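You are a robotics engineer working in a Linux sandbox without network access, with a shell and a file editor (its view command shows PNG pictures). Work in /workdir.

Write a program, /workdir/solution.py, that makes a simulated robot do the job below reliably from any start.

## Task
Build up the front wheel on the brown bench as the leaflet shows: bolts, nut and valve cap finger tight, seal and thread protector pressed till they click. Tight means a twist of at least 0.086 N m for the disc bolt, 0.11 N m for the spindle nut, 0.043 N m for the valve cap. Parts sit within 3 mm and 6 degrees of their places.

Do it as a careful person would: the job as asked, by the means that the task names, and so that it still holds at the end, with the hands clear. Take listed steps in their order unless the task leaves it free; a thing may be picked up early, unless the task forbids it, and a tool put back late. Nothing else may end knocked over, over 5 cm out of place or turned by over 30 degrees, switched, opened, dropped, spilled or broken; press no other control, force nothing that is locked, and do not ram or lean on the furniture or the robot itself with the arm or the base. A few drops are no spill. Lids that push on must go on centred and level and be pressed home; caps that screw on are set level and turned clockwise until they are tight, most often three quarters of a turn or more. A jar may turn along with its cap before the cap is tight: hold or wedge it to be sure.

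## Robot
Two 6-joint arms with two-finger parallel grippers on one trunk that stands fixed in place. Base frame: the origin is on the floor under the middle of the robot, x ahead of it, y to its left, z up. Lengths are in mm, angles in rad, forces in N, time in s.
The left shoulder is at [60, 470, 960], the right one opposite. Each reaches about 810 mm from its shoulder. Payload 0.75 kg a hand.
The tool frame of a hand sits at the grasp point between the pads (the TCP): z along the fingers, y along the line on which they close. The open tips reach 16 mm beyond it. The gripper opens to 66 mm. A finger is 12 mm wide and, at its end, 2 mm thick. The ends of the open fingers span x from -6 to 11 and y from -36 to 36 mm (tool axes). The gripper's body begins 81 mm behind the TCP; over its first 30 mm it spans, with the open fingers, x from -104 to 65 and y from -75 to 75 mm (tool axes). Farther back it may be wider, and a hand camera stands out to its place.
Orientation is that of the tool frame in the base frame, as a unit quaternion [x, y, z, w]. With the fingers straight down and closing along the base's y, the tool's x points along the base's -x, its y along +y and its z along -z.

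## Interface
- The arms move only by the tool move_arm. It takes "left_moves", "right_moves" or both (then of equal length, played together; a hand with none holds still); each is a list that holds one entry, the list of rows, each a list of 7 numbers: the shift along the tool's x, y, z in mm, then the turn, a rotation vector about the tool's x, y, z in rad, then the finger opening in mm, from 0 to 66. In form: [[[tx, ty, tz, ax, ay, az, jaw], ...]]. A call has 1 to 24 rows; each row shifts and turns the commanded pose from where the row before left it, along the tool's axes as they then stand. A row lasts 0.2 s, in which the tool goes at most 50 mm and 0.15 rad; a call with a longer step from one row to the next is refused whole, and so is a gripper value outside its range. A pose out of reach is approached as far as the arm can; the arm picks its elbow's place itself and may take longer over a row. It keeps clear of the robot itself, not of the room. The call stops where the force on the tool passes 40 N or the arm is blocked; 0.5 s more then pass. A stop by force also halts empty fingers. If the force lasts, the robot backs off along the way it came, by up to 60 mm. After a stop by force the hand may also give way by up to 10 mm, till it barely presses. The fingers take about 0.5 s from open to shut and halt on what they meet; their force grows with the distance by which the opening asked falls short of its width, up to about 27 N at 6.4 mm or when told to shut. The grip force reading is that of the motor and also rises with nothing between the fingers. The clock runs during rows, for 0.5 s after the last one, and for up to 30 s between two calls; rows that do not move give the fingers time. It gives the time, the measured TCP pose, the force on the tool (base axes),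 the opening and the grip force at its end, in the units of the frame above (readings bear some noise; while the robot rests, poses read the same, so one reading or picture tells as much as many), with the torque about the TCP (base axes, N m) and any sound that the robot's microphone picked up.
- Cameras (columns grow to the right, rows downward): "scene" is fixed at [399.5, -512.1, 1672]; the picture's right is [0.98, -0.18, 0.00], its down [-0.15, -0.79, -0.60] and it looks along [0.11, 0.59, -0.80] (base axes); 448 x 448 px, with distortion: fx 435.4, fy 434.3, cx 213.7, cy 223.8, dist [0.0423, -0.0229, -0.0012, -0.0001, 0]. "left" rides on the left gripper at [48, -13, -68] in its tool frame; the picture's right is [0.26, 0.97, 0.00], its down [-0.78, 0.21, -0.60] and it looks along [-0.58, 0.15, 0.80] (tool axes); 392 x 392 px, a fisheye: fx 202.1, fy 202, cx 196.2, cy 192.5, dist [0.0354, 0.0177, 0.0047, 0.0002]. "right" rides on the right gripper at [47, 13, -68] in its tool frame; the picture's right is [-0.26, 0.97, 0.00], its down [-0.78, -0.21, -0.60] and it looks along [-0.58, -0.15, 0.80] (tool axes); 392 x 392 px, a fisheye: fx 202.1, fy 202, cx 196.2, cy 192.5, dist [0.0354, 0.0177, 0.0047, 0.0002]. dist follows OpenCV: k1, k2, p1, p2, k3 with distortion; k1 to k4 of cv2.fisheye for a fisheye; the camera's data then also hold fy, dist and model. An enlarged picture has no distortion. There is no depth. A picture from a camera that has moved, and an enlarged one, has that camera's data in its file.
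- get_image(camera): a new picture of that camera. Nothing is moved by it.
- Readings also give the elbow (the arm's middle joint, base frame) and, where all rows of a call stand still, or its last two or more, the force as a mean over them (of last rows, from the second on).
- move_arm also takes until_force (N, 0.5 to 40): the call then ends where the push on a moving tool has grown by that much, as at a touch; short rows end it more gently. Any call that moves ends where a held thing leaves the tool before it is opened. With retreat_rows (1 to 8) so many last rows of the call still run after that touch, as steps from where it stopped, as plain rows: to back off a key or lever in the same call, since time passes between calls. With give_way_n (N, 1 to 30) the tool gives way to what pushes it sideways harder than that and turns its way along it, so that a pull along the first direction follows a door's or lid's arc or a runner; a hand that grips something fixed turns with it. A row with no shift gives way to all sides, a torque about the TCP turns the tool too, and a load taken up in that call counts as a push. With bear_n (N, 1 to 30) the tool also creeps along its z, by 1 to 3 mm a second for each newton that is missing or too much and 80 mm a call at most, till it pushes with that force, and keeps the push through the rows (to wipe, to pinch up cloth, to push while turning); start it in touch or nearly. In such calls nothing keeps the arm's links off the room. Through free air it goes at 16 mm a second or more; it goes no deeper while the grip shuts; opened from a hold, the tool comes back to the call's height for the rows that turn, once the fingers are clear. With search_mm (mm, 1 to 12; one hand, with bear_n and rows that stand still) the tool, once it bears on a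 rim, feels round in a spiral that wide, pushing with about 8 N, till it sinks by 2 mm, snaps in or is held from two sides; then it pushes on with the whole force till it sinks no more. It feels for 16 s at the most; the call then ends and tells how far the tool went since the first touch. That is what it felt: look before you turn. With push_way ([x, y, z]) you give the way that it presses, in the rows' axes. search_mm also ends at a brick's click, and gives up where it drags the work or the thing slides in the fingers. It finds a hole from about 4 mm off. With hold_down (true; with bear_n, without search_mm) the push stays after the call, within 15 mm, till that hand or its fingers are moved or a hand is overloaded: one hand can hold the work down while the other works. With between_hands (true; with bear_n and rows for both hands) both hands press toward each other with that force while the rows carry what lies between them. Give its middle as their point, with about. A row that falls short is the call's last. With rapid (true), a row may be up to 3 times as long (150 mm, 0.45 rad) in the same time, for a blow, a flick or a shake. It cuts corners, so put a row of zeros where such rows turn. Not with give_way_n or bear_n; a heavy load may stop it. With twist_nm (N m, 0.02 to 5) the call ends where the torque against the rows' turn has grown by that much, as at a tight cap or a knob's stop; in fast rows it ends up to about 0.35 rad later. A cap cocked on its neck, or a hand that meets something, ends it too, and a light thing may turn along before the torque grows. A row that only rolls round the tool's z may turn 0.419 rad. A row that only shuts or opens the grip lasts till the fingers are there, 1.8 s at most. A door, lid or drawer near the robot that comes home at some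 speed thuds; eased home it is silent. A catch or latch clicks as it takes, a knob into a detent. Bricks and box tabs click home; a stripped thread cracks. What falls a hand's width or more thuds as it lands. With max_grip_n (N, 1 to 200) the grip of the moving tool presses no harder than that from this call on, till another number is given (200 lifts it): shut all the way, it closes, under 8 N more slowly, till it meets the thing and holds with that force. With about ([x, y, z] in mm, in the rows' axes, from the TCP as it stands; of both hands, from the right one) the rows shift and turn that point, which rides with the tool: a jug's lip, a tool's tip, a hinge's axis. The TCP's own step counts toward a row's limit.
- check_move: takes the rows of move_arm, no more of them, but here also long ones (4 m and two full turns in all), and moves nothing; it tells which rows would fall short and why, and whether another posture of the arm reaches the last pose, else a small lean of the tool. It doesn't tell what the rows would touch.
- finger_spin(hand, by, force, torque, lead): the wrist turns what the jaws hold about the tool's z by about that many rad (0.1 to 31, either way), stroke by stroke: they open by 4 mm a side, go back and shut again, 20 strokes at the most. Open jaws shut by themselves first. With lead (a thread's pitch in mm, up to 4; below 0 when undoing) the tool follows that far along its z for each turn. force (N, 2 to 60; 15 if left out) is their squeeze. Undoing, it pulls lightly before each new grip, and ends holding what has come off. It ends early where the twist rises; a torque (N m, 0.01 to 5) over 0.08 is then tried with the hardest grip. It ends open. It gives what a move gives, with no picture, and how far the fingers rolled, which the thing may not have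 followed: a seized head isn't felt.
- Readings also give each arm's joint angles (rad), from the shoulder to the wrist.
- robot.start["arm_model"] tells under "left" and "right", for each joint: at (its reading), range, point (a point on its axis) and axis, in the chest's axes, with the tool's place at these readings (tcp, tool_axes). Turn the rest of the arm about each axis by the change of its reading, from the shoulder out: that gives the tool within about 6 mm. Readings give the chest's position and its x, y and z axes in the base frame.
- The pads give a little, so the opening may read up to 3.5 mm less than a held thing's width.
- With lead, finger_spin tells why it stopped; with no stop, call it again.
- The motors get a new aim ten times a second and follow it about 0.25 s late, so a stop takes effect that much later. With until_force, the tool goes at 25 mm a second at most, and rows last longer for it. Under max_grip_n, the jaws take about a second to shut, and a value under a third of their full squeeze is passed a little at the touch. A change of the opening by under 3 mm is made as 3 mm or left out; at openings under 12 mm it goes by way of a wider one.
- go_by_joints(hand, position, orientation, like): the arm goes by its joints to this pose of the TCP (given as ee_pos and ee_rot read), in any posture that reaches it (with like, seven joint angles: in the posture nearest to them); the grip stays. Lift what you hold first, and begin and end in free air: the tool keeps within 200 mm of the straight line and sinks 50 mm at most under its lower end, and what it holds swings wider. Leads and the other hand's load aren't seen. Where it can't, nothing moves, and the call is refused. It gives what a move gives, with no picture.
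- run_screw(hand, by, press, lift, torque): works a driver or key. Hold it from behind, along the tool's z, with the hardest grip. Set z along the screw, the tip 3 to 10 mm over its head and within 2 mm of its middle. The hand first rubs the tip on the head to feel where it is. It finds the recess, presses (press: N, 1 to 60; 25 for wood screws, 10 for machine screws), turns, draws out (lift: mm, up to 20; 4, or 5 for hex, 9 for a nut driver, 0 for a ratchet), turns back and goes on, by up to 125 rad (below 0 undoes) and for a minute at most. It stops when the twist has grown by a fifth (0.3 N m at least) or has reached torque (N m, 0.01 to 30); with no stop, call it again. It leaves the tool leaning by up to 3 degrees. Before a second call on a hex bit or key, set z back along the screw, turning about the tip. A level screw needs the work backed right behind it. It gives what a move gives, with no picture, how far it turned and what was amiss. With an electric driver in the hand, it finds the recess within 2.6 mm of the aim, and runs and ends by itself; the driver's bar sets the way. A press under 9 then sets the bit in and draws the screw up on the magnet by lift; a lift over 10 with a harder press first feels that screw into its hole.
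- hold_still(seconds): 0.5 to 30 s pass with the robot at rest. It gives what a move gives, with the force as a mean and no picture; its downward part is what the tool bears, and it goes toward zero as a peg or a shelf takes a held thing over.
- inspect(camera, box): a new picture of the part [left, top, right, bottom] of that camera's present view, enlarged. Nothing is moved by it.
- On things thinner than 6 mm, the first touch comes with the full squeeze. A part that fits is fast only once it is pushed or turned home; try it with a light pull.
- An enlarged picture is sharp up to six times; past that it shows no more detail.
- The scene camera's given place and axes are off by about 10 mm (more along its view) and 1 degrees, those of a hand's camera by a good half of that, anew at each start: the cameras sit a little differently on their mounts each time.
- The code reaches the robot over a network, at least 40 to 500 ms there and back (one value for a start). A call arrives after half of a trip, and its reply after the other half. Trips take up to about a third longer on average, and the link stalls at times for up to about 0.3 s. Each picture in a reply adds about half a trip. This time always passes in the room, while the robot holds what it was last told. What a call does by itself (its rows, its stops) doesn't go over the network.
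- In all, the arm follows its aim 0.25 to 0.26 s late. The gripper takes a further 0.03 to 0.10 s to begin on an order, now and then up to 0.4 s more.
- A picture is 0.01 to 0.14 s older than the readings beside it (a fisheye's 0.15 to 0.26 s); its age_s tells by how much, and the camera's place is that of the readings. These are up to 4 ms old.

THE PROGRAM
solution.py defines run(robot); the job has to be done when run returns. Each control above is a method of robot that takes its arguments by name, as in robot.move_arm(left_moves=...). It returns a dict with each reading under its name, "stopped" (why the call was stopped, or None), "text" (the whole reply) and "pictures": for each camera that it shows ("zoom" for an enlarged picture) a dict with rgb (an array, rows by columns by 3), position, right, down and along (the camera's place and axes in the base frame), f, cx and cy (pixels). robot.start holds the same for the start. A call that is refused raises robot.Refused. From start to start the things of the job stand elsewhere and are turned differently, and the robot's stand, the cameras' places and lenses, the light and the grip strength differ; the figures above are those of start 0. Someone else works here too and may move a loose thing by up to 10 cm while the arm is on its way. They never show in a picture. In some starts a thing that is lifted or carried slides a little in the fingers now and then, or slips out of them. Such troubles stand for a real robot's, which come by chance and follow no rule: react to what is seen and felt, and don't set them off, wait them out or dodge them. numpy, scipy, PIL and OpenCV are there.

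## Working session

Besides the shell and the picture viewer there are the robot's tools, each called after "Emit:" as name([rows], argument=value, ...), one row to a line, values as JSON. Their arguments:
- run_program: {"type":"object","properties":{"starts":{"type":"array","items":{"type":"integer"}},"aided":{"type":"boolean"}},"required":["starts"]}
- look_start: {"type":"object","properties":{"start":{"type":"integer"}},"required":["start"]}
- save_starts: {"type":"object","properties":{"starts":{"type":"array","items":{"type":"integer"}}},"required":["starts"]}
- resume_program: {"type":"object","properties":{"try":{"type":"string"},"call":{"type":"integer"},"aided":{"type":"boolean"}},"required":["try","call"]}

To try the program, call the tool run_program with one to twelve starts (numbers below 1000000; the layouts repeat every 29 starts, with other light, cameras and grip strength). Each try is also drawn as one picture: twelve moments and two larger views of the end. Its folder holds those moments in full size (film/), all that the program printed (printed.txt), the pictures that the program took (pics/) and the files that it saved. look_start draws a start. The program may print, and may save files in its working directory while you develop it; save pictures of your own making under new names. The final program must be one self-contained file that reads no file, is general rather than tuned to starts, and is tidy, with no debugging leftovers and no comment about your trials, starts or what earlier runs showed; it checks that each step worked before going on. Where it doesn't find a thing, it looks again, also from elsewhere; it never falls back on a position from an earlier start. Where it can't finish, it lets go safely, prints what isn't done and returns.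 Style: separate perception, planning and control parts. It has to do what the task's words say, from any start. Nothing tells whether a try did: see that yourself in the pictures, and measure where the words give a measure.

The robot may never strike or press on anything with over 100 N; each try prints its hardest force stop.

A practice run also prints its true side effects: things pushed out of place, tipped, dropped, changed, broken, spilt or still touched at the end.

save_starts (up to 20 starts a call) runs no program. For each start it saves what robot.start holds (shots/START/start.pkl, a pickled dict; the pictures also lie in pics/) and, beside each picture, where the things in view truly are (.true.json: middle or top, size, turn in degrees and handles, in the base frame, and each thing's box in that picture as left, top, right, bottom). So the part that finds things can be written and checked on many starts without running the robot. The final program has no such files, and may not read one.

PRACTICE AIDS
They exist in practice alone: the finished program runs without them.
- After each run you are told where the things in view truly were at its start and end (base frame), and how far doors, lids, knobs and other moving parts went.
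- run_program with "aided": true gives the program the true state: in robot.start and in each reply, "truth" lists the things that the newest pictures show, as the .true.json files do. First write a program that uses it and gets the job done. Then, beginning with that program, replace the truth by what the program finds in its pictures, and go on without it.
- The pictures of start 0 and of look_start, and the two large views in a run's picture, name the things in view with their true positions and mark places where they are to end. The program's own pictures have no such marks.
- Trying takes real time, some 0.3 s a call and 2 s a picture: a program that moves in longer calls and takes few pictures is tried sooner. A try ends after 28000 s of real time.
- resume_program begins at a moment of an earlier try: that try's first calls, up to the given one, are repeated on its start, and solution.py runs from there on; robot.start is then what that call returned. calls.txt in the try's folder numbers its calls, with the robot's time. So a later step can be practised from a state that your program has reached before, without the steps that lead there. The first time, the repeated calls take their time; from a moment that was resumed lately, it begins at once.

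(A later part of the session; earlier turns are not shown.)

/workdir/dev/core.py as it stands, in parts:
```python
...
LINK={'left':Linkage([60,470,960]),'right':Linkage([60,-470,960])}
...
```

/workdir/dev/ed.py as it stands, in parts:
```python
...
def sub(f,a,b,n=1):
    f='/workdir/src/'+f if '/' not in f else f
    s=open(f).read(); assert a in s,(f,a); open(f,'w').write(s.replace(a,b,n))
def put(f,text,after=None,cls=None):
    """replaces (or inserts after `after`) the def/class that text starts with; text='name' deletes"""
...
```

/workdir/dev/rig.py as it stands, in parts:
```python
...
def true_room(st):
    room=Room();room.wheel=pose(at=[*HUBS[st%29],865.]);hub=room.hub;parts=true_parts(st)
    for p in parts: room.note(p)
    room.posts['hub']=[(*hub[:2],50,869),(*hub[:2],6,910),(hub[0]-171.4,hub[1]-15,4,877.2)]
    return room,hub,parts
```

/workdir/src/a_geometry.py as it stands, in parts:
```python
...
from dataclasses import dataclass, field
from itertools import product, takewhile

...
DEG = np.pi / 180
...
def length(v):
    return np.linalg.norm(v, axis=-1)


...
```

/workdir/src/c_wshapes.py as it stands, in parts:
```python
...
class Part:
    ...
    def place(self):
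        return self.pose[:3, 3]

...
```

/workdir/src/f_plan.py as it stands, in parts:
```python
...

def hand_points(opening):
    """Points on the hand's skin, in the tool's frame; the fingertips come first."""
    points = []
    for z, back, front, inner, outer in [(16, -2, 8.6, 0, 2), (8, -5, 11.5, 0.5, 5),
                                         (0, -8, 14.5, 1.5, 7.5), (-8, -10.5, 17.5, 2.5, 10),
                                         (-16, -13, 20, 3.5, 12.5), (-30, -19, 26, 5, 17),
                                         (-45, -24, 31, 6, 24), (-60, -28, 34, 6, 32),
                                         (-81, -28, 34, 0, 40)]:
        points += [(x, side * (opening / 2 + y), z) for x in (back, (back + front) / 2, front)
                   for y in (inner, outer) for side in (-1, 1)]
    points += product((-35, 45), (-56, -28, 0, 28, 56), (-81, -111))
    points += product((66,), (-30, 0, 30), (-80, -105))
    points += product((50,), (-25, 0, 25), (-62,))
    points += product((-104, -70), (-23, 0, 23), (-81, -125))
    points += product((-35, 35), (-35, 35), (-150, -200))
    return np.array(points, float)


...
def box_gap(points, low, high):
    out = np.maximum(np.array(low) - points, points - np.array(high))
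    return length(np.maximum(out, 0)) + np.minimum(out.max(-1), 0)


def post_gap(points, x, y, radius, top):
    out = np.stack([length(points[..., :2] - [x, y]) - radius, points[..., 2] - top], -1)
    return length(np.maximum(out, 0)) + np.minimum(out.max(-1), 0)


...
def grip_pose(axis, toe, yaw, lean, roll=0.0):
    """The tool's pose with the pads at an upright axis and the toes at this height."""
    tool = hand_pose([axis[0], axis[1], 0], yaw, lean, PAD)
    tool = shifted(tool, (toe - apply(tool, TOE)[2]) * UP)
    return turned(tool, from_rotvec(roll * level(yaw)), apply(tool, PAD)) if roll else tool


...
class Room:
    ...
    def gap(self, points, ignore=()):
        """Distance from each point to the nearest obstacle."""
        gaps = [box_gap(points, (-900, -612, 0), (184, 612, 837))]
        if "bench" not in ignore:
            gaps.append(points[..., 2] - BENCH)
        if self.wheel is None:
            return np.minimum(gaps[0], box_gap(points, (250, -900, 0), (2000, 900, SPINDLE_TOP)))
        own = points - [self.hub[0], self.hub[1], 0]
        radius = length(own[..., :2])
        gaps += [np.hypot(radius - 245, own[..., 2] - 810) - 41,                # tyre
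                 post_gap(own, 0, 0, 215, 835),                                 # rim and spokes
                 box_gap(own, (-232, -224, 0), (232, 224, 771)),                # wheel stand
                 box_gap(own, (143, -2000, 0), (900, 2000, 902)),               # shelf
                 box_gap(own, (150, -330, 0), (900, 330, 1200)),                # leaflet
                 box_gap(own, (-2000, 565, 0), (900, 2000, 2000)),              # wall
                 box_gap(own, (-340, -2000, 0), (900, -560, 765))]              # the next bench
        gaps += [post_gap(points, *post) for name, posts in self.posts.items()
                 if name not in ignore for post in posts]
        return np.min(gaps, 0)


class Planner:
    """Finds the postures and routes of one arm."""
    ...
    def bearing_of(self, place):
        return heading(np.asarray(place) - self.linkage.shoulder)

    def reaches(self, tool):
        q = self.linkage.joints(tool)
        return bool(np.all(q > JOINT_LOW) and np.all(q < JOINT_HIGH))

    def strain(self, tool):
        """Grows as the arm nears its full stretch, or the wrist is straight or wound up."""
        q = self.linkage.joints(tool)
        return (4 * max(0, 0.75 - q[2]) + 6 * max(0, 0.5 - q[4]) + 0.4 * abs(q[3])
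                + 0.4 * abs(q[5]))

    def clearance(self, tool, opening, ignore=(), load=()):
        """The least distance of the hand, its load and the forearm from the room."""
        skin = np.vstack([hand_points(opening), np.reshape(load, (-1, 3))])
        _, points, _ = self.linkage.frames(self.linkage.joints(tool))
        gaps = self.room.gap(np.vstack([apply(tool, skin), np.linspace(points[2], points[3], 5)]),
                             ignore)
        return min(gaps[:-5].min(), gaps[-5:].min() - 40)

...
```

```bash
cd /workdir && cat src/c_vision.py src/d_calib.py dev/rig.py dev/core.py dev/ed.py
```

```text
# =====================================================================================
# Perception: pictures, and fitting the known shapes to their edges
# =====================================================================================

class Picture:
    """A picture with its lens. `camera` is the best known pose, `reported` the robot's own."""

    def __init__(self, data):
        self.data, self.rgb = data, data["rgb"]
        u, _, v = np.linalg.svd(np.c_[data["right"], data["down"], data["along"]])
        self.reported = self.camera = pose(u @ v, data["position"])
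        self.size = self.rgb.shape[1]
        self.tone = cv2.GaussianBlur(16 * np.sqrt(self.rgb.astype(np.float32) + 5), (0, 0), 0.8)
        self.free = np.zeros(self.rgb.shape[:2], np.float32)
        self.free[2:-2, 2:-2] = 1

    def lens(self, points):
        """Pixels of points that are given in the camera's own axes."""
        d = self.data
        xy = points[..., :2] / np.maximum(points[..., 2:], 1e-3)
        if d.get("model") == "fisheye":
            angle = np.arctan2(length(points[..., :2]), points[..., 2])[..., None]
            xy = unit(points[..., :2]) * angle * np.polyval([*d["dist"][::-1], 1], angle ** 2)
        elif "dist" in d:
            k1, k2, _, _, k3 = d["dist"]
            xy = xy * np.polyval([k3, k2, k1, 1], np.minimum(length(xy) ** 2, 1))[..., None]
        return xy * [d["f"], d.get("fy", d["f"])] + [d["cx"], d["cy"]]

    def pixels(self, points):
        return self.lens(apply(inverse(self.camera), points))

    def at_height(self, pixel, z):
        """Where the ray through a pixel of an enlarged picture meets the level z."""
        d = self.data
        ray = self.camera[:3, :3] @ [pixel[0] - d["cx"], pixel[1] - d["cy"], d["f"]]
        return self.camera[:3, 3] + ray * (z - self.camera[2, 3]) / ray[2]

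    def scale_at(self, point):
        """Pixels to the mm."""
        return self.data["f"] / max(apply(inverse(self.camera), point)[2], 1.0)

    def hide(self, points, margin=2):
        """Leaves out what the hull of these points covers."""
        hull = cv2.convexHull(np.clip(self.pixels(points), -9000, 9000).astype(np.int32))
        cv2.fillConvexPoly(self.free, hull, 0)
        cv2.polylines(self.free, [hull], True, 0, 2 * margin + 1)

    @staticmethod
    def sample(layer, pixels):
        flat = np.clip(pixels, -9, 9000).astype(np.float32).reshape(-1, pixels.shape[-2], 2)
        out = [cv2.remap(layer, flat[i:i + 30000], None, cv2.INTER_LINEAR,
                         borderMode=cv2.BORDER_REPLICATE) for i in range(0, len(flat), 30000)]
        return np.concatenate(out).reshape(pixels.shape[:-1] + layer.shape[2:])

    def contrast(self, pixels, normals, gap=1.0):
        """Size of the step in colour across each of these edge points."""
        step = (self.sample(self.tone, pixels + gap * normals)
                - self.sample(self.tone, pixels - gap * normals))
        return colour_step(step) * self.sample(self.free, pixels)

    def colour(self, points):
        """Median colour at those of the points that are in view, or None."""
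        pixels = self.pixels(points)
        seen = self.sample(self.free, pixels) > 0.5
        if seen.mean() < 0.25:
            return None
        return np.median(self.sample(self.rgb, pixels)[seen], axis=0)


def colour_step(step):
    """Size of a difference in tone, with a change of hue counting more than one of shade."""
    grey = step.mean(-1)
    return np.sqrt(grey ** 2 + 3 * ((step - grey[..., None]) ** 2).mean(-1))


@dataclass
class Shape:
    """The edges by which a thing is known, in its own frame, and what may hide them."""
    edges: np.ndarray = field(default_factory=lambda: np.zeros((0, 6)))
    walls: tuple = ()
    solids: tuple = ()

    def __add__(self, other):
        return Shape(np.vstack([self.edges, other.edges]), self.walls + other.walls,
                     self.solids + other.solids)

    def seen_from(self, eye):
        """Points and directions of the edges and outlines that show from there."""
        edges = [self.edges]
        for x, y, radius, low, high in self.walls:
            toward = eye[:2] - [x, y]
            spread = np.arccos(min(radius / length(toward), 1))
            for side in (-spread, spread):
                foot = radius * level(heading(toward) + side) + [x, y, 0]
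                edges.append(line(foot + low * UP, foot + high * UP).edges)
        edges = np.vstack(edges)
        points, sight = edges[:, :3], eye - edges[:, :3]
        shown = np.ones(len(edges), bool)
        for x, y, radius, low, high in self.solids:
            ends = np.sort((np.array([low + 0.2, high - 0.2]) - points[:, 2:])
                           / (sight[:, 2:] + 1e-9)).clip(0, 1)
            to_axis = [x, y] - points[:, :2]
            t = ((to_axis * sight[:, :2]).sum(1) / (length(sight[:, :2]) ** 2 + 1e-9))
            gap = length(to_axis - t.clip(ends[:, 0], ends[:, 1])[:, None] * sight[:, :2])
            shown &= (gap > radius - 0.15) | (ends[:, 0] == ends[:, 1])
        return edges[shown, :3], edges[shown, 3:]


def line(a, b, spacing=1.5):
    a, b = np.array(a, float), np.array(b, float)
    count = max(2, int(length(b - a) / spacing))
    t = (np.arange(count)[:, None] + 1) / (count + 1)
    return Shape(np.hstack([a + t * (b - a), np.tile(unit(b - a), (count, 1))]))


def ring(radius, z, at=(0, 0), count=None):
    angles = np.linspace(0, 2 * np.pi, count or int(16 + 2 * radius), endpoint=False)
    return Shape(np.hstack([radius * level(angles) + [at[0], at[1], z], level(angles + np.pi / 2)]))


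def arc(radius, start, end, count=6):
    angles = np.linspace(start, end, count)
    return Shape(np.hstack([radius * level(angles), level(angles + np.pi / 2)]))


def polygon(corners, spacing=1.5):
    return sum((line(a, b, spacing) for a, b in zip(corners, np.roll(corners, -1, 0))), Shape())


def hexagon(across, z):
    """Its flats face along y."""
    return polygon(across / np.sqrt(3) * level(np.arange(6) * 60 * DEG) + z * UP, 1.2)


def solid(radius, low, high, at=(0, 0)):
    return Shape(solids=((at[0], at[1], radius, low, high),))


def wall(radius, low, high, at=(0, 0)):
    return Shape(walls=((at[0], at[1], radius, low, high),)) + solid(radius, low, high, at)


@dataclass
class Fit:
    """A shape matched in a picture: its pose, the same from the camera, and how sure it is."""
    pose: np.ndarray
    from_camera: np.ndarray
    information: np.ndarray
    support: float
    in_view: float

    def good(self, support=0.6, in_view=0.4):
        return self.support >= support and self.in_view >= in_view


def outline(picture, shape, from_camera):
    """The shape's points that face the camera, their pixels and the edges' normals there."""
    points, along = shape.seen_from(inverse(from_camera)[:3, 3])
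    pixels = picture.lens(apply(from_camera, points))
    tangents = unit(picture.lens(apply(from_camera, points + 0.05 * along)) - pixels)
    return points, pixels, tangents[:, ::-1] * [1, -1]


def nearest_edges(picture, pixels, normals, reach):
    """For each point the distance to the likeliest edge along its normal, and a weight."""
    half = np.ceil(2.5 * reach) + 2
    offsets = np.arange(-half, half + 0.1, 0.5)
    probes = pixels[:, None] + offsets[:, None] * normals[:, None]
    tones = picture.sample(picture.tone, probes)
    slope = colour_step(tones[:, 2:] - tones[:, :-2])
    before, here, after, offsets = slope[:, :-2], slope[:, 1:-1], slope[:, 2:], offsets[2:-2]
    peaks = (here > before) & (here >= after) & (here > 2.5)
    peaks &= picture.sample(picture.free, probes)[:, 2:-2] > 0.99
    score = peaks * np.minimum(here, 25) * np.exp(-0.5 * (offsets / reach) ** 2)
    best = np.arange(len(pixels)), score.argmax(1)
    bend = np.minimum(before[best] - 2 * here[best] + after[best], -1e-6)
    found = score[best] > 0
    distance = offsets[best[1]] + 0.25 * (before[best] - after[best]) / bend
    return np.where(found, distance, 0), found * np.minimum(here[best] / 10, 1)


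def fit_shape(picture, shape, guess, slack, reaches=(3, 2, 2, 1.5, 1, 1)):
    """Moves the shape from a guess onto the picture's edges; slack is the guess's spread."""
    start = from_camera = inverse(picture.camera) @ guess
    prior = np.diag(1 / np.square(slack))
    for reach in reaches:
        points, pixels, normals = outline(picture, shape, from_camera)
        free = picture.sample(picture.free, pixels) > 0.5 if len(points) else np.zeros(1, bool)
        if free.sum() < 8:
            return Fit(guess, start, np.zeros((6, 6)), 0.0, 0.0)
        points, pixels, normals = points[free], pixels[free], normals[free]
        distance, weight = nearest_edges(picture, pixels, normals, reach)
        pull = np.stack([((picture.lens(apply(from_camera, points + 0.01 * axis)) - pixels)
                          * normals).sum(1) / 0.01 for axis in np.eye(3)], 1)
        slopes = np.hstack([pull, np.cross(points, pull)])
        step, drift = np.zeros(6), twist_between(start, from_camera)
        for _ in range(4):
            trust = weight / (1 + ((distance - slopes @ step) / (0.5 * reach)) ** 2) / reach ** 2
            information = slopes.T @ (slopes * trust[:, None])
            step = np.linalg.solve(information + prior,
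                                   slopes.T @ (trust * distance) - prior @ drift)
        from_camera = nudged(from_camera, step)
    found = picture.camera @ from_camera
    limit = max(0.8, 0.25 * picture.scale_at(found[:3, 3]))
    on_edge = (weight > 0.3) & (np.abs(distance - slopes @ step) < limit)
    return Fit(found, from_camera, information, on_edge.mean(), free.mean())


def sweep_shape(picture, shape, guesses, reach, gap=1.5, keep=1):
    """Slides each guess level by up to reach mm; gives the poses that lie best on edges."""
    found = []
    for guess in guesses:
        points, pixels, normals = outline(picture, shape, inverse(picture.camera) @ guess)
        if not len(points):
            continue
        thin = slice(None, None, max(1, len(points) // 70))
        middle = apply(guess, [0, 0, np.median(points[:, 2])])
        half = min(reach * picture.scale_at(middle), picture.size / 2)
        steps = np.arange(-np.ceil(half / gap), np.ceil(half / gap) + 1) * gap
        shifts = np.stack(np.meshgrid(steps, steps), -1).reshape(-1, 2)
        shifts = shifts[length(shifts) <= half + gap]
        contrast = picture.contrast(pixels[thin] + shifts[:, None], normals[thin], gap)
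        score = (contrast / (contrast + 15)).mean(1)
        for _ in range(keep):
            best = score.argmax()
            place = picture.at_height(picture.pixels(middle) + shifts[best], middle[2])
            found.append((score[best], shifted(guess, place - middle)))
            score[length(shifts - shifts[best]) < 4 * gap] = 0
    return [guess for _, guess in sorted(found, key=lambda item: -item[0])]


def search_shape(picture, shape, guesses, reach, slack, tries=4, gap=2.0):
    """The best fit of a shape within reach mm of any of the guesses."""
    starts = sweep_shape(picture, shape, guesses, reach, gap, keep=2)[:tries] or guesses[:1]
    fits = [fit_shape(picture, shape, start, slack) for start in starts]
    return max(fits, key=lambda fit: fit.support * min(fit.in_view, 0.6))


def spot_rings(picture, middle, reach, radii, grain=0.5, count=6):
    """Places on the level of middle round which edges run at these radii, with their scores."""
    def square(half):
        steps = np.arange(-int(half / grain), int(half / grain) + 1) * grain
        return steps + 1j * steps[:, None]

    grid, spokes = square(reach + max(radii)), square(max(radii) + 3 * grain)
    places = middle + np.stack([grid.real, grid.imag, 0 * grid.real], -1)
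    pixels = picture.pixels(places)
    along_y, along_x = np.gradient(picture.sample(picture.tone, pixels), axis=(0, 1))
    edges = ((along_x + 1j * along_y) ** 2).mean(-1)
    edges *= picture.sample(picture.free, pixels) / (np.abs(edges) + 9)
    band = sum(np.exp(-0.5 * ((np.abs(spokes) - r) / grain) ** 2) / r for r in radii)
    kernel = band / band.sum() * np.exp(2j * np.angle(spokes))
    score = cv2.filter2D(edges.real, -1, kernel.real) + cv2.filter2D(edges.imag, -1, kernel.imag)
    peaks = (score == cv2.dilate(score, np.ones((15, 15)))) & (np.abs(grid) < reach)
    order = np.argsort(-score[peaks])[:count]
    return list(zip(places[peaks][order], score[peaks][order]))


# =====================================================================================
# Perception: calibration of the arms and their cameras on the things they see
# =====================================================================================

@dataclass
class Sighting:
    side: str
    joints: np.ndarray
    landmark: int
    from_tool: np.ndarray
    information: np.ndarray


class Calibration:
    """The errors of the arms' readings and the poses of the landmarks, solved together.

    For each arm the unknowns are six joint offsets, the twist of the hand on the wrist, the give
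    of four joints under the arm's weight, four errors of length and two tilts of its foot.
    """
    SPREAD = np.r_[np.array([0.8, 0.7, 0.8, 3, 2, 3]) * DEG, 1, 0.5, 1.5, np.full(3, 0.5 * DEG),
                   np.array([0.03, 0.05, 0.15, 0.1]) * DEG, 1.5, 1.5, 1, 1, np.full(2, 0.5 * DEG)]
    EXPECTED = np.r_[np.zeros(8), -1.3, np.zeros(3), np.array([0, 0, -0.18, -0.11]) * DEG, np.zeros(6)]
    JITTER = np.diag(np.r_[np.full(3, 0.2), np.full(3, 0.08 * DEG)] ** 2)

    def __init__(self, linkages):
        self.linkages, self.mounts = linkages, dict(CAMERA_MOUNTS)
        self.errors = {side: self.EXPECTED.copy() for side in linkages}
        self.landmarks, self.priors, self.sightings = {}, {}, []

    def weight_torques(self, side, q):
        """What the arm's own weight asks of the four joints after the waist, in N m."""
        tool, points, axes = self.linkages[side].frames(q)
        centres = np.array([0.3 * points[1] + 0.7 * points[2], 0.4 * points[2] + 0.6 * points[3],
                            points[3] + 85 * tool[:3, 2] - 8 * tool[:3, 0]])
        borne = np.array([[8, 7.5, 10], [0, 7.5, 10], [0, 0, 10], [0, 0, 10]]) / 1000
        moments = borne @ centres - borne.sum(1)[:, None] * points[1:5]
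        return axes[1:5, 1] * moments[:, 0] - axes[1:5, 0] * moments[:, 1]

    def offsets(self, side, q):
        errors = self.errors[side]
        return errors[:6] + np.r_[0, errors[12:16] * self.weight_torques(side, q), 0]

    def length_axes(self, side, q):
        """The ways in which the four errors of length shift the tool."""
        _, points, axes = self.linkages[side].frames(q)
        return np.vstack([unit(np.diff(points[1:4], axis=0)), axes[1], UP])

    def foot(self, side):
        tilt = from_rotvec([*self.errors[side][20:], 0])
        return turned(np.eye(4), tilt, self.linkages[side].shoulder)

    def true_tool(self, side, q):
        q, errors = q + self.offsets(side, q), self.errors[side]
        tool = shifted(self.linkages[side].tool(q), errors[16:20] @ self.length_axes(side, q))
        return nudged(self.foot(side) @ tool, errors[6:12])

    def joints_for(self, side, tool):
        """The readings of the joints at which the tool truly has this pose."""
        linkage, errors = self.linkages[side], self.errors[side]
        tool = nudged(inverse(self.foot(side)) @ tool, -errors[6:12])
        shift = errors[16:20] @ self.length_axes(side, linkage.joints(tool))
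        q = linkage.joints(shifted(tool, -shift))
        return q - self.offsets(side, q)

    def joints_at(self, side, picture):
        return self.linkages[side].joints(picture.reported @ inverse(CAMERA_MOUNTS[side]))

    def new_landmark(self, guess, spread):
        key = len(self.landmarks)
        self.landmarks[key], self.priors[key] = guess, (guess, np.array(spread, float))
        return key

    def add(self, side, picture, landmark, fit, size_doubt):
        depth = np.r_[inverse(fit.from_camera)[:3, 3], 0, 0, 0] * size_doubt
        doubt = self.JITTER + np.outer(depth, depth)
        information = fit.information @ np.linalg.inv(np.eye(6) + doubt @ fit.information)
        self.sightings.append(Sighting(side, self.joints_at(side, picture), landmark,
                                       self.mounts[side] @ fit.from_camera, information))
        for _ in range(2):
            self.improve()

    def misfit(self, sighting):
        """The twist from a landmark to where it was seen, and its slopes by the arm's errors."""
        side, q = sighting.side, sighting.joints
        slopes = np.zeros((6, len(self.SPREAD)))
        slopes[:, 6:12] = adjoint(inverse(sighting.from_tool))
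        seen = self.true_tool(side, q) @ sighting.from_tool
        own_axes = np.kron(np.eye(2), seen[:3, :3].T)
        slopes[:, :6] = own_axes @ self.linkages[side].jacobian(q, seen[:3, 3])
        slopes[:, 12:16] = slopes[:, 1:5] * self.weight_torques(side, q)
        slopes[:3, 16:20] = (self.length_axes(side, q) @ seen[:3, :3]).T
        slopes[:, 20:] = adjoint(inverse(shifted(seen, -self.linkages[side].shoulder)))[:, 3:5]
        return twist_between(self.landmarks[sighting.landmark], seen), slopes

    def improve(self):
        """One Gauss-Newton step in which sightings that disagree count for less."""
        n = len(self.SPREAD)
        columns = {side: np.arange(n) + n * i for i, side in enumerate(self.errors)}
        columns.update({key: np.arange(6) + 2 * n + 6 * key for key in self.landmarks})
        spread = np.concatenate([self.SPREAD] * 2 + [s for _, s in self.priors.values()])
        drift = np.concatenate([e - self.EXPECTED for e in self.errors.values()]
                               + [twist_between(self.priors[key][0], now)
                                  for key, now in self.landmarks.items()])
        terms = []
        for sighting in self.sightings:
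            misfit, slopes = self.misfit(sighting)
            used = np.r_[columns[sighting.side], columns[sighting.landmark]]
            terms.append((used, misfit, np.hstack([slopes, -np.eye(6)]), sighting.information))
        step = None
        for _ in range(3):
            normal, pull = np.diag(spread ** -2), drift / spread ** 2
            for used, misfit, slopes, information in terms:
                left = np.zeros(6) if step is None else misfit + slopes @ step[used]
                weighted = slopes.T @ information / (1 + left @ information @ left / 25)
                normal[np.ix_(used, used)] += weighted @ slopes
                pull[used] += weighted @ misfit
            step = -np.linalg.solve(normal, pull)
        for side in self.errors:
            self.errors[side] += step[columns[side]]
        for key in self.landmarks:
            self.landmarks[key] = nudged(self.landmarks[key], step[columns[key]])


"""dev harness: logs calls, pictures and fits; checkpoints"""
from core import *
import core, io, traceback
LOG=[];KINDS={'tube':TUBE,'bearing':BEARING,'seal':SEAL,'bolt':BOLT,'collar':COLLAR,'washer':WASHER,'nut':NUT,'cap':CAP,'protector':PROTECTOR}
def start_no(): return int(''.join(ch for ch in os.getcwd().split('start')[-1].split('_')[0] if ch.isdigit()))
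def where():
    f=sys._getframe(2);n=[]
    while f and f.f_code.co_name!='run': n.append(f.f_code.co_name);f=f.f_back
    return '/'.join(x for x in n[::-1] if x not in('send','command','follow','approach','<lambda>','call','logged'))
class Proxy:
    def __init__(s,robot,n=0): s._r,s.n,s.start,s.Refused,s.t=robot,n,robot.start,robot.Refused,robot.start.get('time_s',0);Proxy.me=s
    def __getattr__(s,name):
        def call(**k):
            s.n+=1;w=where()
            try: r=getattr(s._r,name)(**k)
            except s.Refused as e: LOG.append(dict(kind='refused',n=s.n,t=s.t,where=w,text=str(e)));say('refused',w[-40:],str(e)[:90]);raise
            s.t=r.get('time_s',s.t);s.truth=r.get('truth');s.reply=r
            if name in('inspect','get_image'):
                d=list(r['pictures'].values())[0];LOG.append(dict(kind='pic',n=s.n,t=s.t,where=w,h=k['camera'],id=id(d['rgb']),p={**d,'rgb':cv2.imencode('.png',d['rgb'])[1]},truth=s.truth,fits=[]))
            else:
                LOG.append(dict(kind='move',n=s.n,t=s.t,where=w,name=name,args=k,r={a:b for a,b in r.items() if a not in('pictures','truth')}))
                if r['stopped'] or r.get('heard'): say('>>',w[-40:],str(r['stopped'])[:80],r.get('heard') or '')
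            return r
        return call
def say(*a): print(f'[{Proxy.me.n} {Proxy.me.t:.0f}s]',*a)
core.say=say
def entry(picture): return next((e for e in LOG[::-1] if e.get('id')==id(picture.rgb)),None)
_ss=core.search_shape
def _search(picture,shape,*a,**k):
    f=_ss(picture,shape,*a,**k);e=entry(picture)
    if e is None: e=dict(kind='pic',n=Proxy.me.n,t=Proxy.me.t,where='check_fingers/x',h='x',p={**picture.data,'rgb':cv2.imencode('.png',picture.rgb)[1]},fits=[]) if hasattr(Proxy,'me') else {};LOG.append(e)
    if e: e['fits'].append((shape.edges.astype(np.float32),shape.walls,shape.solids,f.from_camera,f.support,f.in_view))
    return f
core.search_shape=search_shape=_search
_look=Eye.look
def logged(s,X,*a,**k):
    p=_look(s,X,*a,**k);entry(p).update(camera=p.camera,free=np.packbits(p.free>.5),w=s.arm.width,tool=s.arm.tool,at=np.array(X));return p
Eye.look=logged
_read=Arm.read
def read(s,r):
    if s.side+'_ee_pos' not in r: r=s.robot.hold_still(seconds=.5)
    _read(s,r)
    if LOG and LOG[-1]['kind']=='move' and hasattr(s,'goal'): LOG[-1].update(h=s.side,tool=s.tool,goal=s.goal,q=s.joints,aim=s.linkage.joints(s.aim),lag=s.lag.copy(),push=s.push.copy())
    return r
Arm.read=read
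class P(pickle.Pickler):
    def persistent_id(s,o): return 'robot' if isinstance(o,Proxy) else o.name if isinstance(o,Kind) else None
class U(pickle.Unpickler):
    def persistent_load(s,i): return getattr(Proxy,'me',None) if i=='robot' else next(k for k in vars(core).values() if isinstance(k,Kind) and k.name==i)
def checkpoint(shop,name):
    shop.left.arm.wait();P(open(f'state_{Proxy.me.n}.pkl','wb')).dump(shop);say('CHECKPOINT',name)
def state(run,n='*'): return U(open(sorted(glob.glob(f'/workdir/runs/{run}/state_{n}.pkl'),key=os.path.getmtime)[-1],'rb')).load()
def restore(run,n): Proxy.me.n=n;return state(run,n)
def guarded(f):
    def run(robot):
        t0=time.process_time()
        try: f(Proxy(robot))
        except Exception: say(traceback.format_exc()[-500:])
        pickle.dump(LOG,open('log.pkl','wb'));say('end; cpu',round(time.process_time()-t0))
    return run
def picture_of(e):
    p=Picture({**e['p'],'rgb':cv2.imdecode(e['p']['rgb'],1)})
    if 'camera' in e: p.camera=e['camera'];p.free=np.unpackbits(e['free'])[:p.free.size].reshape(p.free.shape).astype(np.float32)
    return p
def kind_of(name): return next((k for n,k in KINDS.items() if name.endswith(n)),None)
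def true_parts(st): return [Part(kind_of(t['name']),pose(rot_z((t['yaw']+90)*DEG),[*t['centre'][:2],{BOLT:746,WASHER:754}.get(kind_of(t['name']),740)])) for n,t in things(st) if kind_of(t['name'])]
def things(st):
    from plan1 import things;return things(st%29)
def tr(name,truth=None): return [(t['centre'],t['yaw'],t['tilt'],t['foot_top_z']) for t in truth or Proxy.me.truth or [] if name in t['name']]
def scene(X,radius):
    sc=Picture(pickle.load(open(f'/workdir/shots/{start_no()%29}/start.pkl','rb'))['pictures']['scene']);X=np.array(X,float)
    hw=max(sc.scale_at(X)*radius,20);uv=np.clip(sc.pixels(X),hw,448-hw);Proxy.me.inspect(camera='scene',box=[int(v) for v in (*(uv-hw),*(uv+hw))])
def true_room(st):
    room=Room();room.wheel=pose(at=[*HUBS[st%29],865.]);hub=room.hub;parts=true_parts(st)
    for p in parts: room.note(p)
    room.posts['hub']=[(*hub[:2],50,869),(*hub[:2],6,910),(hub[0]-171.4,hub[1]-15,4,877.2)]
    return room,hub,parts
import os
os.environ.setdefault('OMP_NUM_THREADS','1');os.environ.setdefault('OPENBLAS_NUM_THREADS','1')
import glob, pickle, time, sys, json
for _f in sorted(glob.glob('/workdir/src/*.py')): exec(compile(open(_f).read(),_f,'exec'))
from PIL import Image
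np.set_printoptions(precision=2,suppress=True,linewidth=200)
def sheet(ims,cols,out='/tmp/m.png',size=None):
    if size: ims=[cv2.resize(i,(size,size),interpolation=cv2.INTER_AREA if i.shape[0]>size else cv2.INTER_CUBIC) for i in ims]
    ims=list(ims)+[ims[0]*0]*(-len(ims)%cols)
    Image.fromarray(np.vstack([np.hstack(ims[i:i+cols]) for i in range(0,len(ims),cols)])).save(out)
def draw(pic,items=(),s=2,text=''):
    im=cv2.resize(pic.rgb,None,fx=s,fy=s,interpolation=cv2.INTER_CUBIC)
    for k,(shape,P) in enumerate(items):
        _,uv,_=outline(pic,shape,inverse(pic.camera)@P)
        if not len(uv): continue
        fr=pic.sample(pic.free,uv)
        for p,f in zip(np.clip((uv+.5)*s-.5,-99,5000),fr): cv2.circle(im,(int(p[0]*16),int(p[1]*16)),12,[(0,255,0),(0,200,255),(255,0,255)][k%3] if f>.5 else (255,0,0),-1,cv2.LINE_AA,4)
    cv2.putText(im,text,(4,13*s),0,.45*s,(255,255,0),s)
    return im
def load(run): return pickle.load(open(glob.glob(f'/workdir/runs/{run}')[-1]+'/log.pkl','rb'))
LINK={'left':Linkage([60,470,960]),'right':Linkage([60,-470,960])}
MOUNT0={'left':pose(from_rotvec([-0.5434,-0.4183,1.2642]),[48.3,-12.4,-70.2]),'right':pose(from_rotvec([-0.4478,-0.5824,1.7592]),[48,12.6,-67.5])}
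def show_err(c,side):
    e=c.errors[side];return f"dq {e[:6]/DEG} mount {e[6:9]} {e[9:12]/DEG} sag {e[12:]/DEG}"
def truth0(st):
    d={}
    for c in ['scene','left','right']:
        for t in json.load(open(f'/workdir/shots/{st%29}/pics/000_{c}.true.json'))['things']: d[(t['name'],tuple(t['centre']))]=t
    return list(d.values())

HUBS={0: (705, 180), 10: (705, 180), 17: (705, 230), 27: (705, 230), 3: (655, 130), 16: (655, 180), 13: (605, 130), 15: (655, 230), 24: (655, 230), 28: (655, 230), 4: (655, 280), 11: (605, 180), 12: (605, 180), 18: (605, 180), 2: (605, 230), 14: (605, 230), 20: (605, 230), 5: (605, 280), 19: (605, 280), 9: (605, 330), 1: (555, 180), 21: (555, 280), 6: (555, 230), 7: (555, 230), 8: (555, 230), 22: (555, 230), 23: (555, 230), 25: (555, 230), 26: (555, 230)}
import re
def sub(f,a,b,n=1):
    f='/workdir/src/'+f if '/' not in f else f
    s=open(f).read(); assert a in s,(f,a); open(f,'w').write(s.replace(a,b,n))
def put(f,text,after=None,cls=None):
    """replaces (or inserts after `after`) the def/class that text starts with; text='name' deletes"""
    f='/workdir/src/'+f;s=open(f).read();text=text.strip('\n')
    m=re.match(r'( *)(?:def|class) (\w+)',text);name=m.group(2) if m else text
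    o=s.index('class '+cls) if cls else 0
    def span(name):
        m=re.compile(r'^( *)(?:def|class) '+name+r'\b',re.M).search(s,o)
        if not m: return None
        e=re.compile(r'\n+(?= {0,%d}[^ \n)])|\n*\Z'%len(m.group(1))).search(s,m.end());return m.start(),e.start(),e.end()
    sp=span(name)
    if not m: s=s[:sp[0]].rstrip('\n')+s[sp[1]:]
    elif sp: s=s[:sp[0]]+text+s[sp[1]:]
    else: sp=span(after);s=s[:sp[1]]+('\n\n' if m.group(1) else '\n\n\n')+text+s[sp[1]:]
    open(f,'w').write(s)
```

```bash
cd /workdir && cat dev/plan4.py dev/show.py solution.py
```

```text
from rig import *
for st in (6,26,5,1,8,21,23):
    room,hub,parts=true_room(st)
    for p in parts:
        if p.kind in(CAP,PROTECTOR) or p.kind is NUT and st in(1,21):
            out=[]
            for h in LINK:
                P=Planner(LINK[h],room);b=P.bearing_of(p.place)
                for yaw,lean,roll in product(range(-170,171,10),(-10,0,10,20,30,40,50),(0,-15,15,-30,30)):
                    T=grip_pose(p.place,740+p.kind.toe+abs(roll*DEG)*(p.kind.width/2+2),b+yaw*DEG,lean*DEG,roll*DEG)
                    if P.reaches(T): out.append((round(P.clearance(T,p.kind.width+10,['bench',p]),1),h[0],round(b/DEG+yaw),lean,roll,round(P.strain(T),1)))
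            B=[max(o for o in out if abs(o[4])==r) for r in(0,15,30)]
            if B[0][0]<12: print(st,p.kind.name,(p.place-hub)[:2],*[' '.join(map(str,b)) for b in B],sep=' | ')
# show.py RUN cols size [words in where] [a:b slice] [n1-n2 call range]
from rig import *
import re
run=sys.argv[1] if sys.argv[1]!='last' else os.path.basename(sorted(glob.glob('/workdir/runs/*'))[-1])
A=sys.argv[4:];sl=[t for t in A if ':' in t];rg=[tuple(map(int,t.split('-'))) for t in A if re.fullmatch(r'\d+-\d+',t)];tags=[t for t in A if t[0].isalpha()]
ims=[]
for run in run.split(','):
  L=[e for e in load(run+'*') if e['kind']=='pic' and 'dist' not in e['p'] and (not tags or any(t in e['where']+e['h'] for t in tags)) and (not rg or any(a<=e['n']<=b for a,b in rg))]
  if sl: L=eval('L['+sl[0]+']')
  for e in L:
    p=picture_of(e);F=sorted(e['fits'],key=lambda f:-f[4])[:1]
    im=draw(p,[(Shape(f[0].astype(float),*f[1:3]),p.camera@f[3]) for f in F if not os.environ.get('RAW')],1)
    im=cv2.resize(im,(int(sys.argv[3]),)*2,interpolation=cv2.INTER_AREA);cv2.putText(im,f"{e['n']}{e['h'][0]} {([''] + e['where'].split('/'))[-2].replace('check_','')} "+' '.join('%.2f'%f[4] for f in F),(2,12),0,.4,(255,255,0));ims.append(im)
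sheet(ims,int(sys.argv[2]))
import sys; sys.path.insert(0,'/workdir/dev')
from rig import *
@guarded
def run(robot):
    shop=restore('041_start6',243);hub=shop.room.hub;L,R=shop.hands
    L.park()
    for x,y,z,yaw,lean in((-270,-230,880,85,50),(-270,-180,850,75,50),(-330,-130,920,90,50)):
        T=hand_pose([hub[0]+x,hub[1]+y,z],yaw*DEG,lean*DEG)
        if R.planner.reaches(T): R.arm.travel(T);R.eye.look(np.array([230,250,830.]),160)
    L.arm.jaw=24;R.park();R.arm.travel(hand_pose([430,-140,1010],80*DEG,72*DEG));X=apply(R.arm.tool,[0,10,370])
    for yaw in(-10,-100,80):
        L.arm.travel(hand_pose([*X[:2],890],yaw*DEG,0));L.arm.wait();R.eye.look(L.arm.at([0,0,-60]),120);LOG[-1]['other']=L.arm.tool
```

View /workdir/start0/pics/000_scene.png

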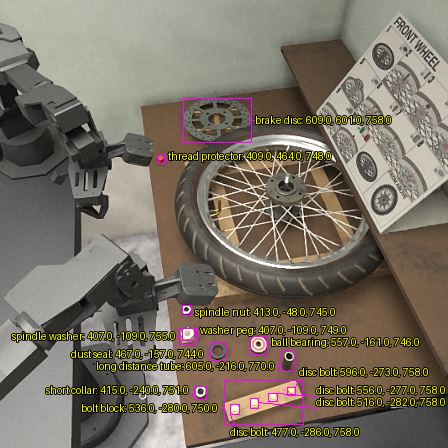

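```bash
cd /workdir/dev && cat exp013.py 2>/dev/null; cat exp030.py; sed -n 1,25p plan1.py | cut -c1-220; ls ../runs
```

```text
import sys; sys.path.insert(0,'/workdir/dev')
from hand3 import *
@guarded
def run(robot):
    HL,HR,room,hub,parts=setup3(robot,[TUBE,BEARING,SEAL]);room.posts['hub'].append((*hub[:2],110,869));L=HL.arm
    lean=35*DEG;col=parts[COLLAR][0];bolt=parts[BOLT][3];RL=np.array([10,0,20,30])*DEG
    spot=handover_spot(HR.planner,HL.planner,SEAL,lean,[col]);print(spot)
    HR.take(col,RL);HR.put(spot);HR.eye.check_standing(col,6);print(col.place)
    HR.take(bolt,RL);h=HR.hold;HR.put(col.place+7.5*UP,14,[col]);print(twist_between(h,HR.hold));HR.go(hand_pose([330,-520,950],-.2,.1))
    del room.posts[col];HL.take(bolt,[lean]);h=HL.hold
    C=hub+[-28,-28,0];HL.go(HL.tool_for(C+15*UP,0));HL.see_hold();print(twist_between(h,HL.hold));held=HL.hold;B=HL.tool_for(C,0)
    print(L.settle(shifted(B,7*UP),held[:3,3],.5));L.zoom(C,25,'over')
    def st(tag): print(tag,L.at(held[:3,3])-C,L.force,L.torque,L.width,round(yaw_of(L.tool)/DEG,1),near(scene(robot,C+10*UP,30,tag),'disc bolt',C))
    for z in(3,0,-3,-6): L.move(shifted(B,z*UP),step=1.5);st('in')
    z=L.at(held[:3,3])[2]-865;L.zoom(C,25,'in')
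    for i in range(3):
        T=shifted(B,z*UP);arc_to(L,T,C,-60*DEG,push=-3*UP);st('turned');z=L.at(held[:3,3])[2]-865
        T=turned(shifted(B,z*UP),rot_z(-60*DEG),C);L.move(T);L.grip(20);arc_to(L,shifted(T,2*UP),C,60*DEG);L.settle(shifted(B,z*UP),PAD,1,1,3);L.zoom(C+12*UP,25,'back');print(near(L.truth,'disc bolt',C));L.grip(0)
from hand1 import *
TIP=np.array([3.4,0,15.4])
def hand_points(w):
    pts=[]
    for z,x0,x1,y0,y1 in [(16,-2.5,9,0,2),(8,-5,12,0,6),(0,-8,15,0,9),(-15,-13,20,1,16),(-30,-19,26,2,23),(-45,-24,31,3,32),(-60,-28,34,3,42),(-81,-28,34,0,40)]:
        pts+=[(x,s*(w/2+y),z) for x in(x0,(x0+x1)/2,x1) for y in(y0,y1) for s in(-1,1)]
    pts+=list(product((-35,45),(-62,-30,0,30,62),(-81,-111)))+list(product((66,),(-30,0,30),(-80,-105)))+list(product((50,),(-25,0,25),(-62,)))
    pts+=list(product((-104,-70),(-23,23),(-81,-125)))+list(product((-40,40),(-40,40),(-150,-200)))
    return np.array(pts,float)
def box_d(P,lo,hi):
    d=np.maximum(np.array(lo)-P,P-np.array(hi));return length(np.maximum(d,0))+np.minimum(d.max(-1),0)
def clear(P,hub,posts):
    Q=P-[hub[0],hub[1],0]
    d=[np.hypot(length(Q[...,:2])-245,Q[...,2]-810)-42,box_d(Q,(-232,-224,0),(232,224,772)),box_d(Q,(143,-2000,0),(900,2000,902)),box_d(P,(-900,-612,0),(182,612,835))]
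    for x,y,r,top in posts:
        a=length(P[...,:2]-[x,y])-r;b=P[...,2]-top;d.append(np.hypot(np.maximum(a,0),np.maximum(b,0))+np.minimum(np.maximum(a,b),0))
    return np.min(d,0)
def options(side,at,lean,w,hub,posts,yaws=None):
    base=heading(at-LINK[side].shoulder);H=hand_points(w);best=(-99,None)
    for yaw in (base+np.arange(-90,91,10)*DEG if yaws is None else yaws):
        if abs(wrap(yaw-base))>1.7: continue
        T=tip_pose(at,yaw,lean);reach=max(length(LINK[side].wrist(T)),length(LINK[side].wrist(shifted(T,60*UP))))
        if reach>594: continue
        sc=min(clear(apply(T,H),hub,posts).min(),18)-3*abs(wrap(yaw-base))-max(0,reach-570)*.1
        if sc>best[0]: best=(sc,yaw)
003_start7
004_start7
005_start22
005_start7
005_start8
006_start0
006_start8
007_start8
008_start8
009_start8
010_start8
011_start8
012_start8
013_start8
014_start8
015_start8
016_start8
017_start8
018_start8
019_start8
020_start8
021_start8
022_start8
023_start8
024_start8
025_start8
026_start8
027_start8
028_start8
029_start8
030_start8
031_start0
031_start8
032_start8
033_start8
034_start8
035_start8
036_start0
037_start0
038_start0
039_start0
039_start1
039_start2
039_start3
039_start4
039_start5
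039_start6
039_start9
040_start0
040_start2
040_start6
040_start9
041_start0
041_start6
042_start6
```

```bash
cd /workdir/dev && cat > /tmp/e.py <<'EOF'
from ed import *
put('f_plan.py','''
def hand_points(opening):
    """Points on the hand's skin, in the tool's frame."""
    depths = np.array([16, 8, 0, -8, -16, -24, -32, -40, -48, -60, -73])
    back, front, inner, outer = (np.interp(depths, [-73, -48, -33, 16], sizes) for sizes in (
        [-21, -28, -22, -2], [21, 30, 25, 8.6], [0, 7, 5.5, 0], [28, 28, 24, 2]))
    points = [np.c_[x, side * (opening / 2 + y), depths]
              for x, y, side in product((back, (back + front) / 2, front), (inner, outer), (-1, 1))]
    blocks = [((-20, 20), range(-75, 76, 15), (-75, -100)),         # rail
              ((44, 66), (-27, 0, 27), (-71, -95)),                 # camera
              ((-38, 32), (-20, 20), (-88, -130)),                  # body
              ((-112, -85, -60), (-23, 0, 23), (-96, -140)),        # bracket
              ((-37, 22), (-37, 0, 37), (-135, -165, -200))]        # wrist
    return np.vstack(points + [list(product(*block)) for block in blocks])
''')
sub('f_plan.py','def hand_points(opening)','@lru_cache(maxsize=64)\ndef hand_points(opening)')
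sub('a_geometry.py','from itertools','from functools import lru_cache\nfrom itertools')
sub('f_plan.py','box_gap(points, (-900, -612, 0), (184, 612, 837))','box_gap(points, (-900, -612, 0), (181, 612, 836))')
sub('f_plan.py','np.hypot(radius - 245, own[..., 2] - 810) - 41,                # tyre','np.hypot(radius - 246, own[..., 2] - 815) - 35,                # tyre')
sub('f_plan.py','post_gap(own, 0, 0, 215, 835),                                 # rim','post_gap(own, 0, 0, 215, 838),                                 # rim')
sub('f_plan.py','box_gap(own, (-232, -224, 0), (232, 224, 771)),                # wheel stand','box_gap(np.abs(own), (0, 152, 0), (226, 225, 775)),            # wheel stand')
EOF
python3 /tmp/e.py 2>&1 || PYTHONPATH=. python3 /tmp/e.py
cat > plan4.py <<'EOF'
from rig import *
for st in range(29):
    room,hub,parts=true_room(st)
    for p in parts:
        if p.kind in(CAP,PROTECTOR,NUT,WASHER,SEAL,COLLAR,BEARING) and (length((p.place-hub)[:2])<325 or p.place[0]<290):
            out=[]
            for rolls in((0,),(-15,15),(-30,30)):
              for h in LINK:
                P=Planner(LINK[h],room);b=P.bearing_of(p.place)
                for yaw,lean,roll in product(range(-170,171,10),(-10,0,10,20,30,40,50,55),rolls):
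                    T=grip_pose(p.place,p.place[2]+p.kind.toe+abs(roll*DEG)*(p.kind.width/2+2),b+yaw*DEG,lean*DEG,roll*DEG)
                    if P.reaches(T): out.append((round(P.clearance(T,p.kind.width+10,['bench',p]),1),h[0],round(b/DEG+yaw),lean,roll,round(P.strain(T),1)))
              if max(out)[0]>12 and rolls==(0,): break
            else:
              B=[max(o for o in out if abs(o[4])==r) for r in(0,15,30)]
              print(st,p.kind.name,(p.place-hub)[:2],*[' '.join(map(str,b)) for b in B],sep=' | ')
EOF
time python3 plan4.py
```

```text
Traceback (most recent call last):
  File "/tmp/e.py", line 1, in <module>
    from ed import *
ModuleNotFoundError: No module named 'ed'
1 | spindle nut | [-255.  -93.] | 1.8 l 22 40 0 1.2 | 5.7 r 37 50 15 2.7 | 4.5 l 32 50 30 1.0
1 | valve cap | [-295. -157.] | 9.8 r 98 50 0 1.7 | 14.9 r 38 10 15 0.2 | 20.4 r 148 20 -30 2.4
5 | thread protector | [-252.  125.] | -7.3 l -43 30 0 2.6 | 11.9 l -33 50 -15 2.0 | 11.8 l -33 55 -30 1.8
6 | thread protector | [-282.  120.] | -2.4 l 1 20 0 3.3 | 7.7 l -59 40 -15 1.8 | 14.7 l -49 40 -30 1.6
6 | valve cap | [-290.  -55.] | -7.1 l 25 20 0 1.1 | -2.0 l 15 20 15 0.9 | 3.7 l 55 50 30 1.0
8 | valve cap | [-310. -135.] | 2.2 r 102 55 0 1.6 | 12.9 l -194 0 -15 0.9 | 16.6 r 62 30 30 0.8
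9 | spindle nut | [-236. -124.] | 6.2 l 19 55 0 1.6 | 3.0 l 19 55 15 1.4 | 0.1 l 9 50 -30 2.0
12 | spindle nut | [-244.  -90.] | 3.1 r 22 55 0 1.3 | 2.6 r 32 55 15 2.3 | -3.0 l 28 55 30 1.0
13 | spindle nut | [-252. -123.] | 10.2 r 8 50 0 1.4 | 11.1 r 18 50 15 1.8 | 6.4 r 18 40 -30 0.9
15 | ball bearing | [  22. -319.] | 3.6 r 32 50 0 1.6 | 9.5 r 62 55 -15 1.8 | 22.2 r 72 40 -30 1.6
19 | spindle nut | [-250.  -91.] | 5.4 l 16 50 0 1.6 | 7.3 l 26 55 15 1.3 | 3.2 l 36 55 30 1.1
21 | spindle nut | [-232. -118.] | 0.4 l 30 50 0 1.4 | -1.1 r 37 55 15 2.3 | -5.2 l 40 50 30 1.0
22 | spindle nut | [-267.  -96.] | -0.1 r 29 30 0 0.6 | 3.4 l 24 30 15 1.0 | 9.1 l 34 40 30 1.0
23 | valve cap | [-288. -174.] | 10.7 l 47 10 0 0.9 | 18.5 r 59 20 15 0.2 | 12.0 r 69 30 30 0.8
25 | spindle nut | [-288.  -96.] | 0.6 l 22 10 0 0.8 | 2.8 l 32 20 15 0.9 | 10.0 l 52 40 30 1.0
25 | valve cap | [-306. -159.] | 6.6 r 161 0 0 0.6 | 17.9 l -205 10 -15 1.0 | 12.9 l 75 30 30 0.9
26 | thread protector | [-272.  139.] | 2.0 l -64 30 0 2.1 | 14.4 l -44 30 -15 1.7 | 14.3 l -24 20 -30 1.3
26 | valve cap | [-295.  -34.] | -5.2 l 6 10 0 0.7 | -5.5 l 6 10 15 0.7 | 0.3 l 56 50 30 1.0
27 | spindle nut | [-205. -110.] | -17.7 l 31 55 0 1.3 | -20.6 l 111 -10 -15 1.2 | -26.5 l -159 0 30 1.4
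28 | spindle nut | [-168. -266.] | 11.9 r 55 10 0 0.1 | 12.9 r 85 30 15 0.7 | 17.7 r -85 -10 30 1.5
real	0m34.087s
user	0m33.909s
sys	0m0.064s
```

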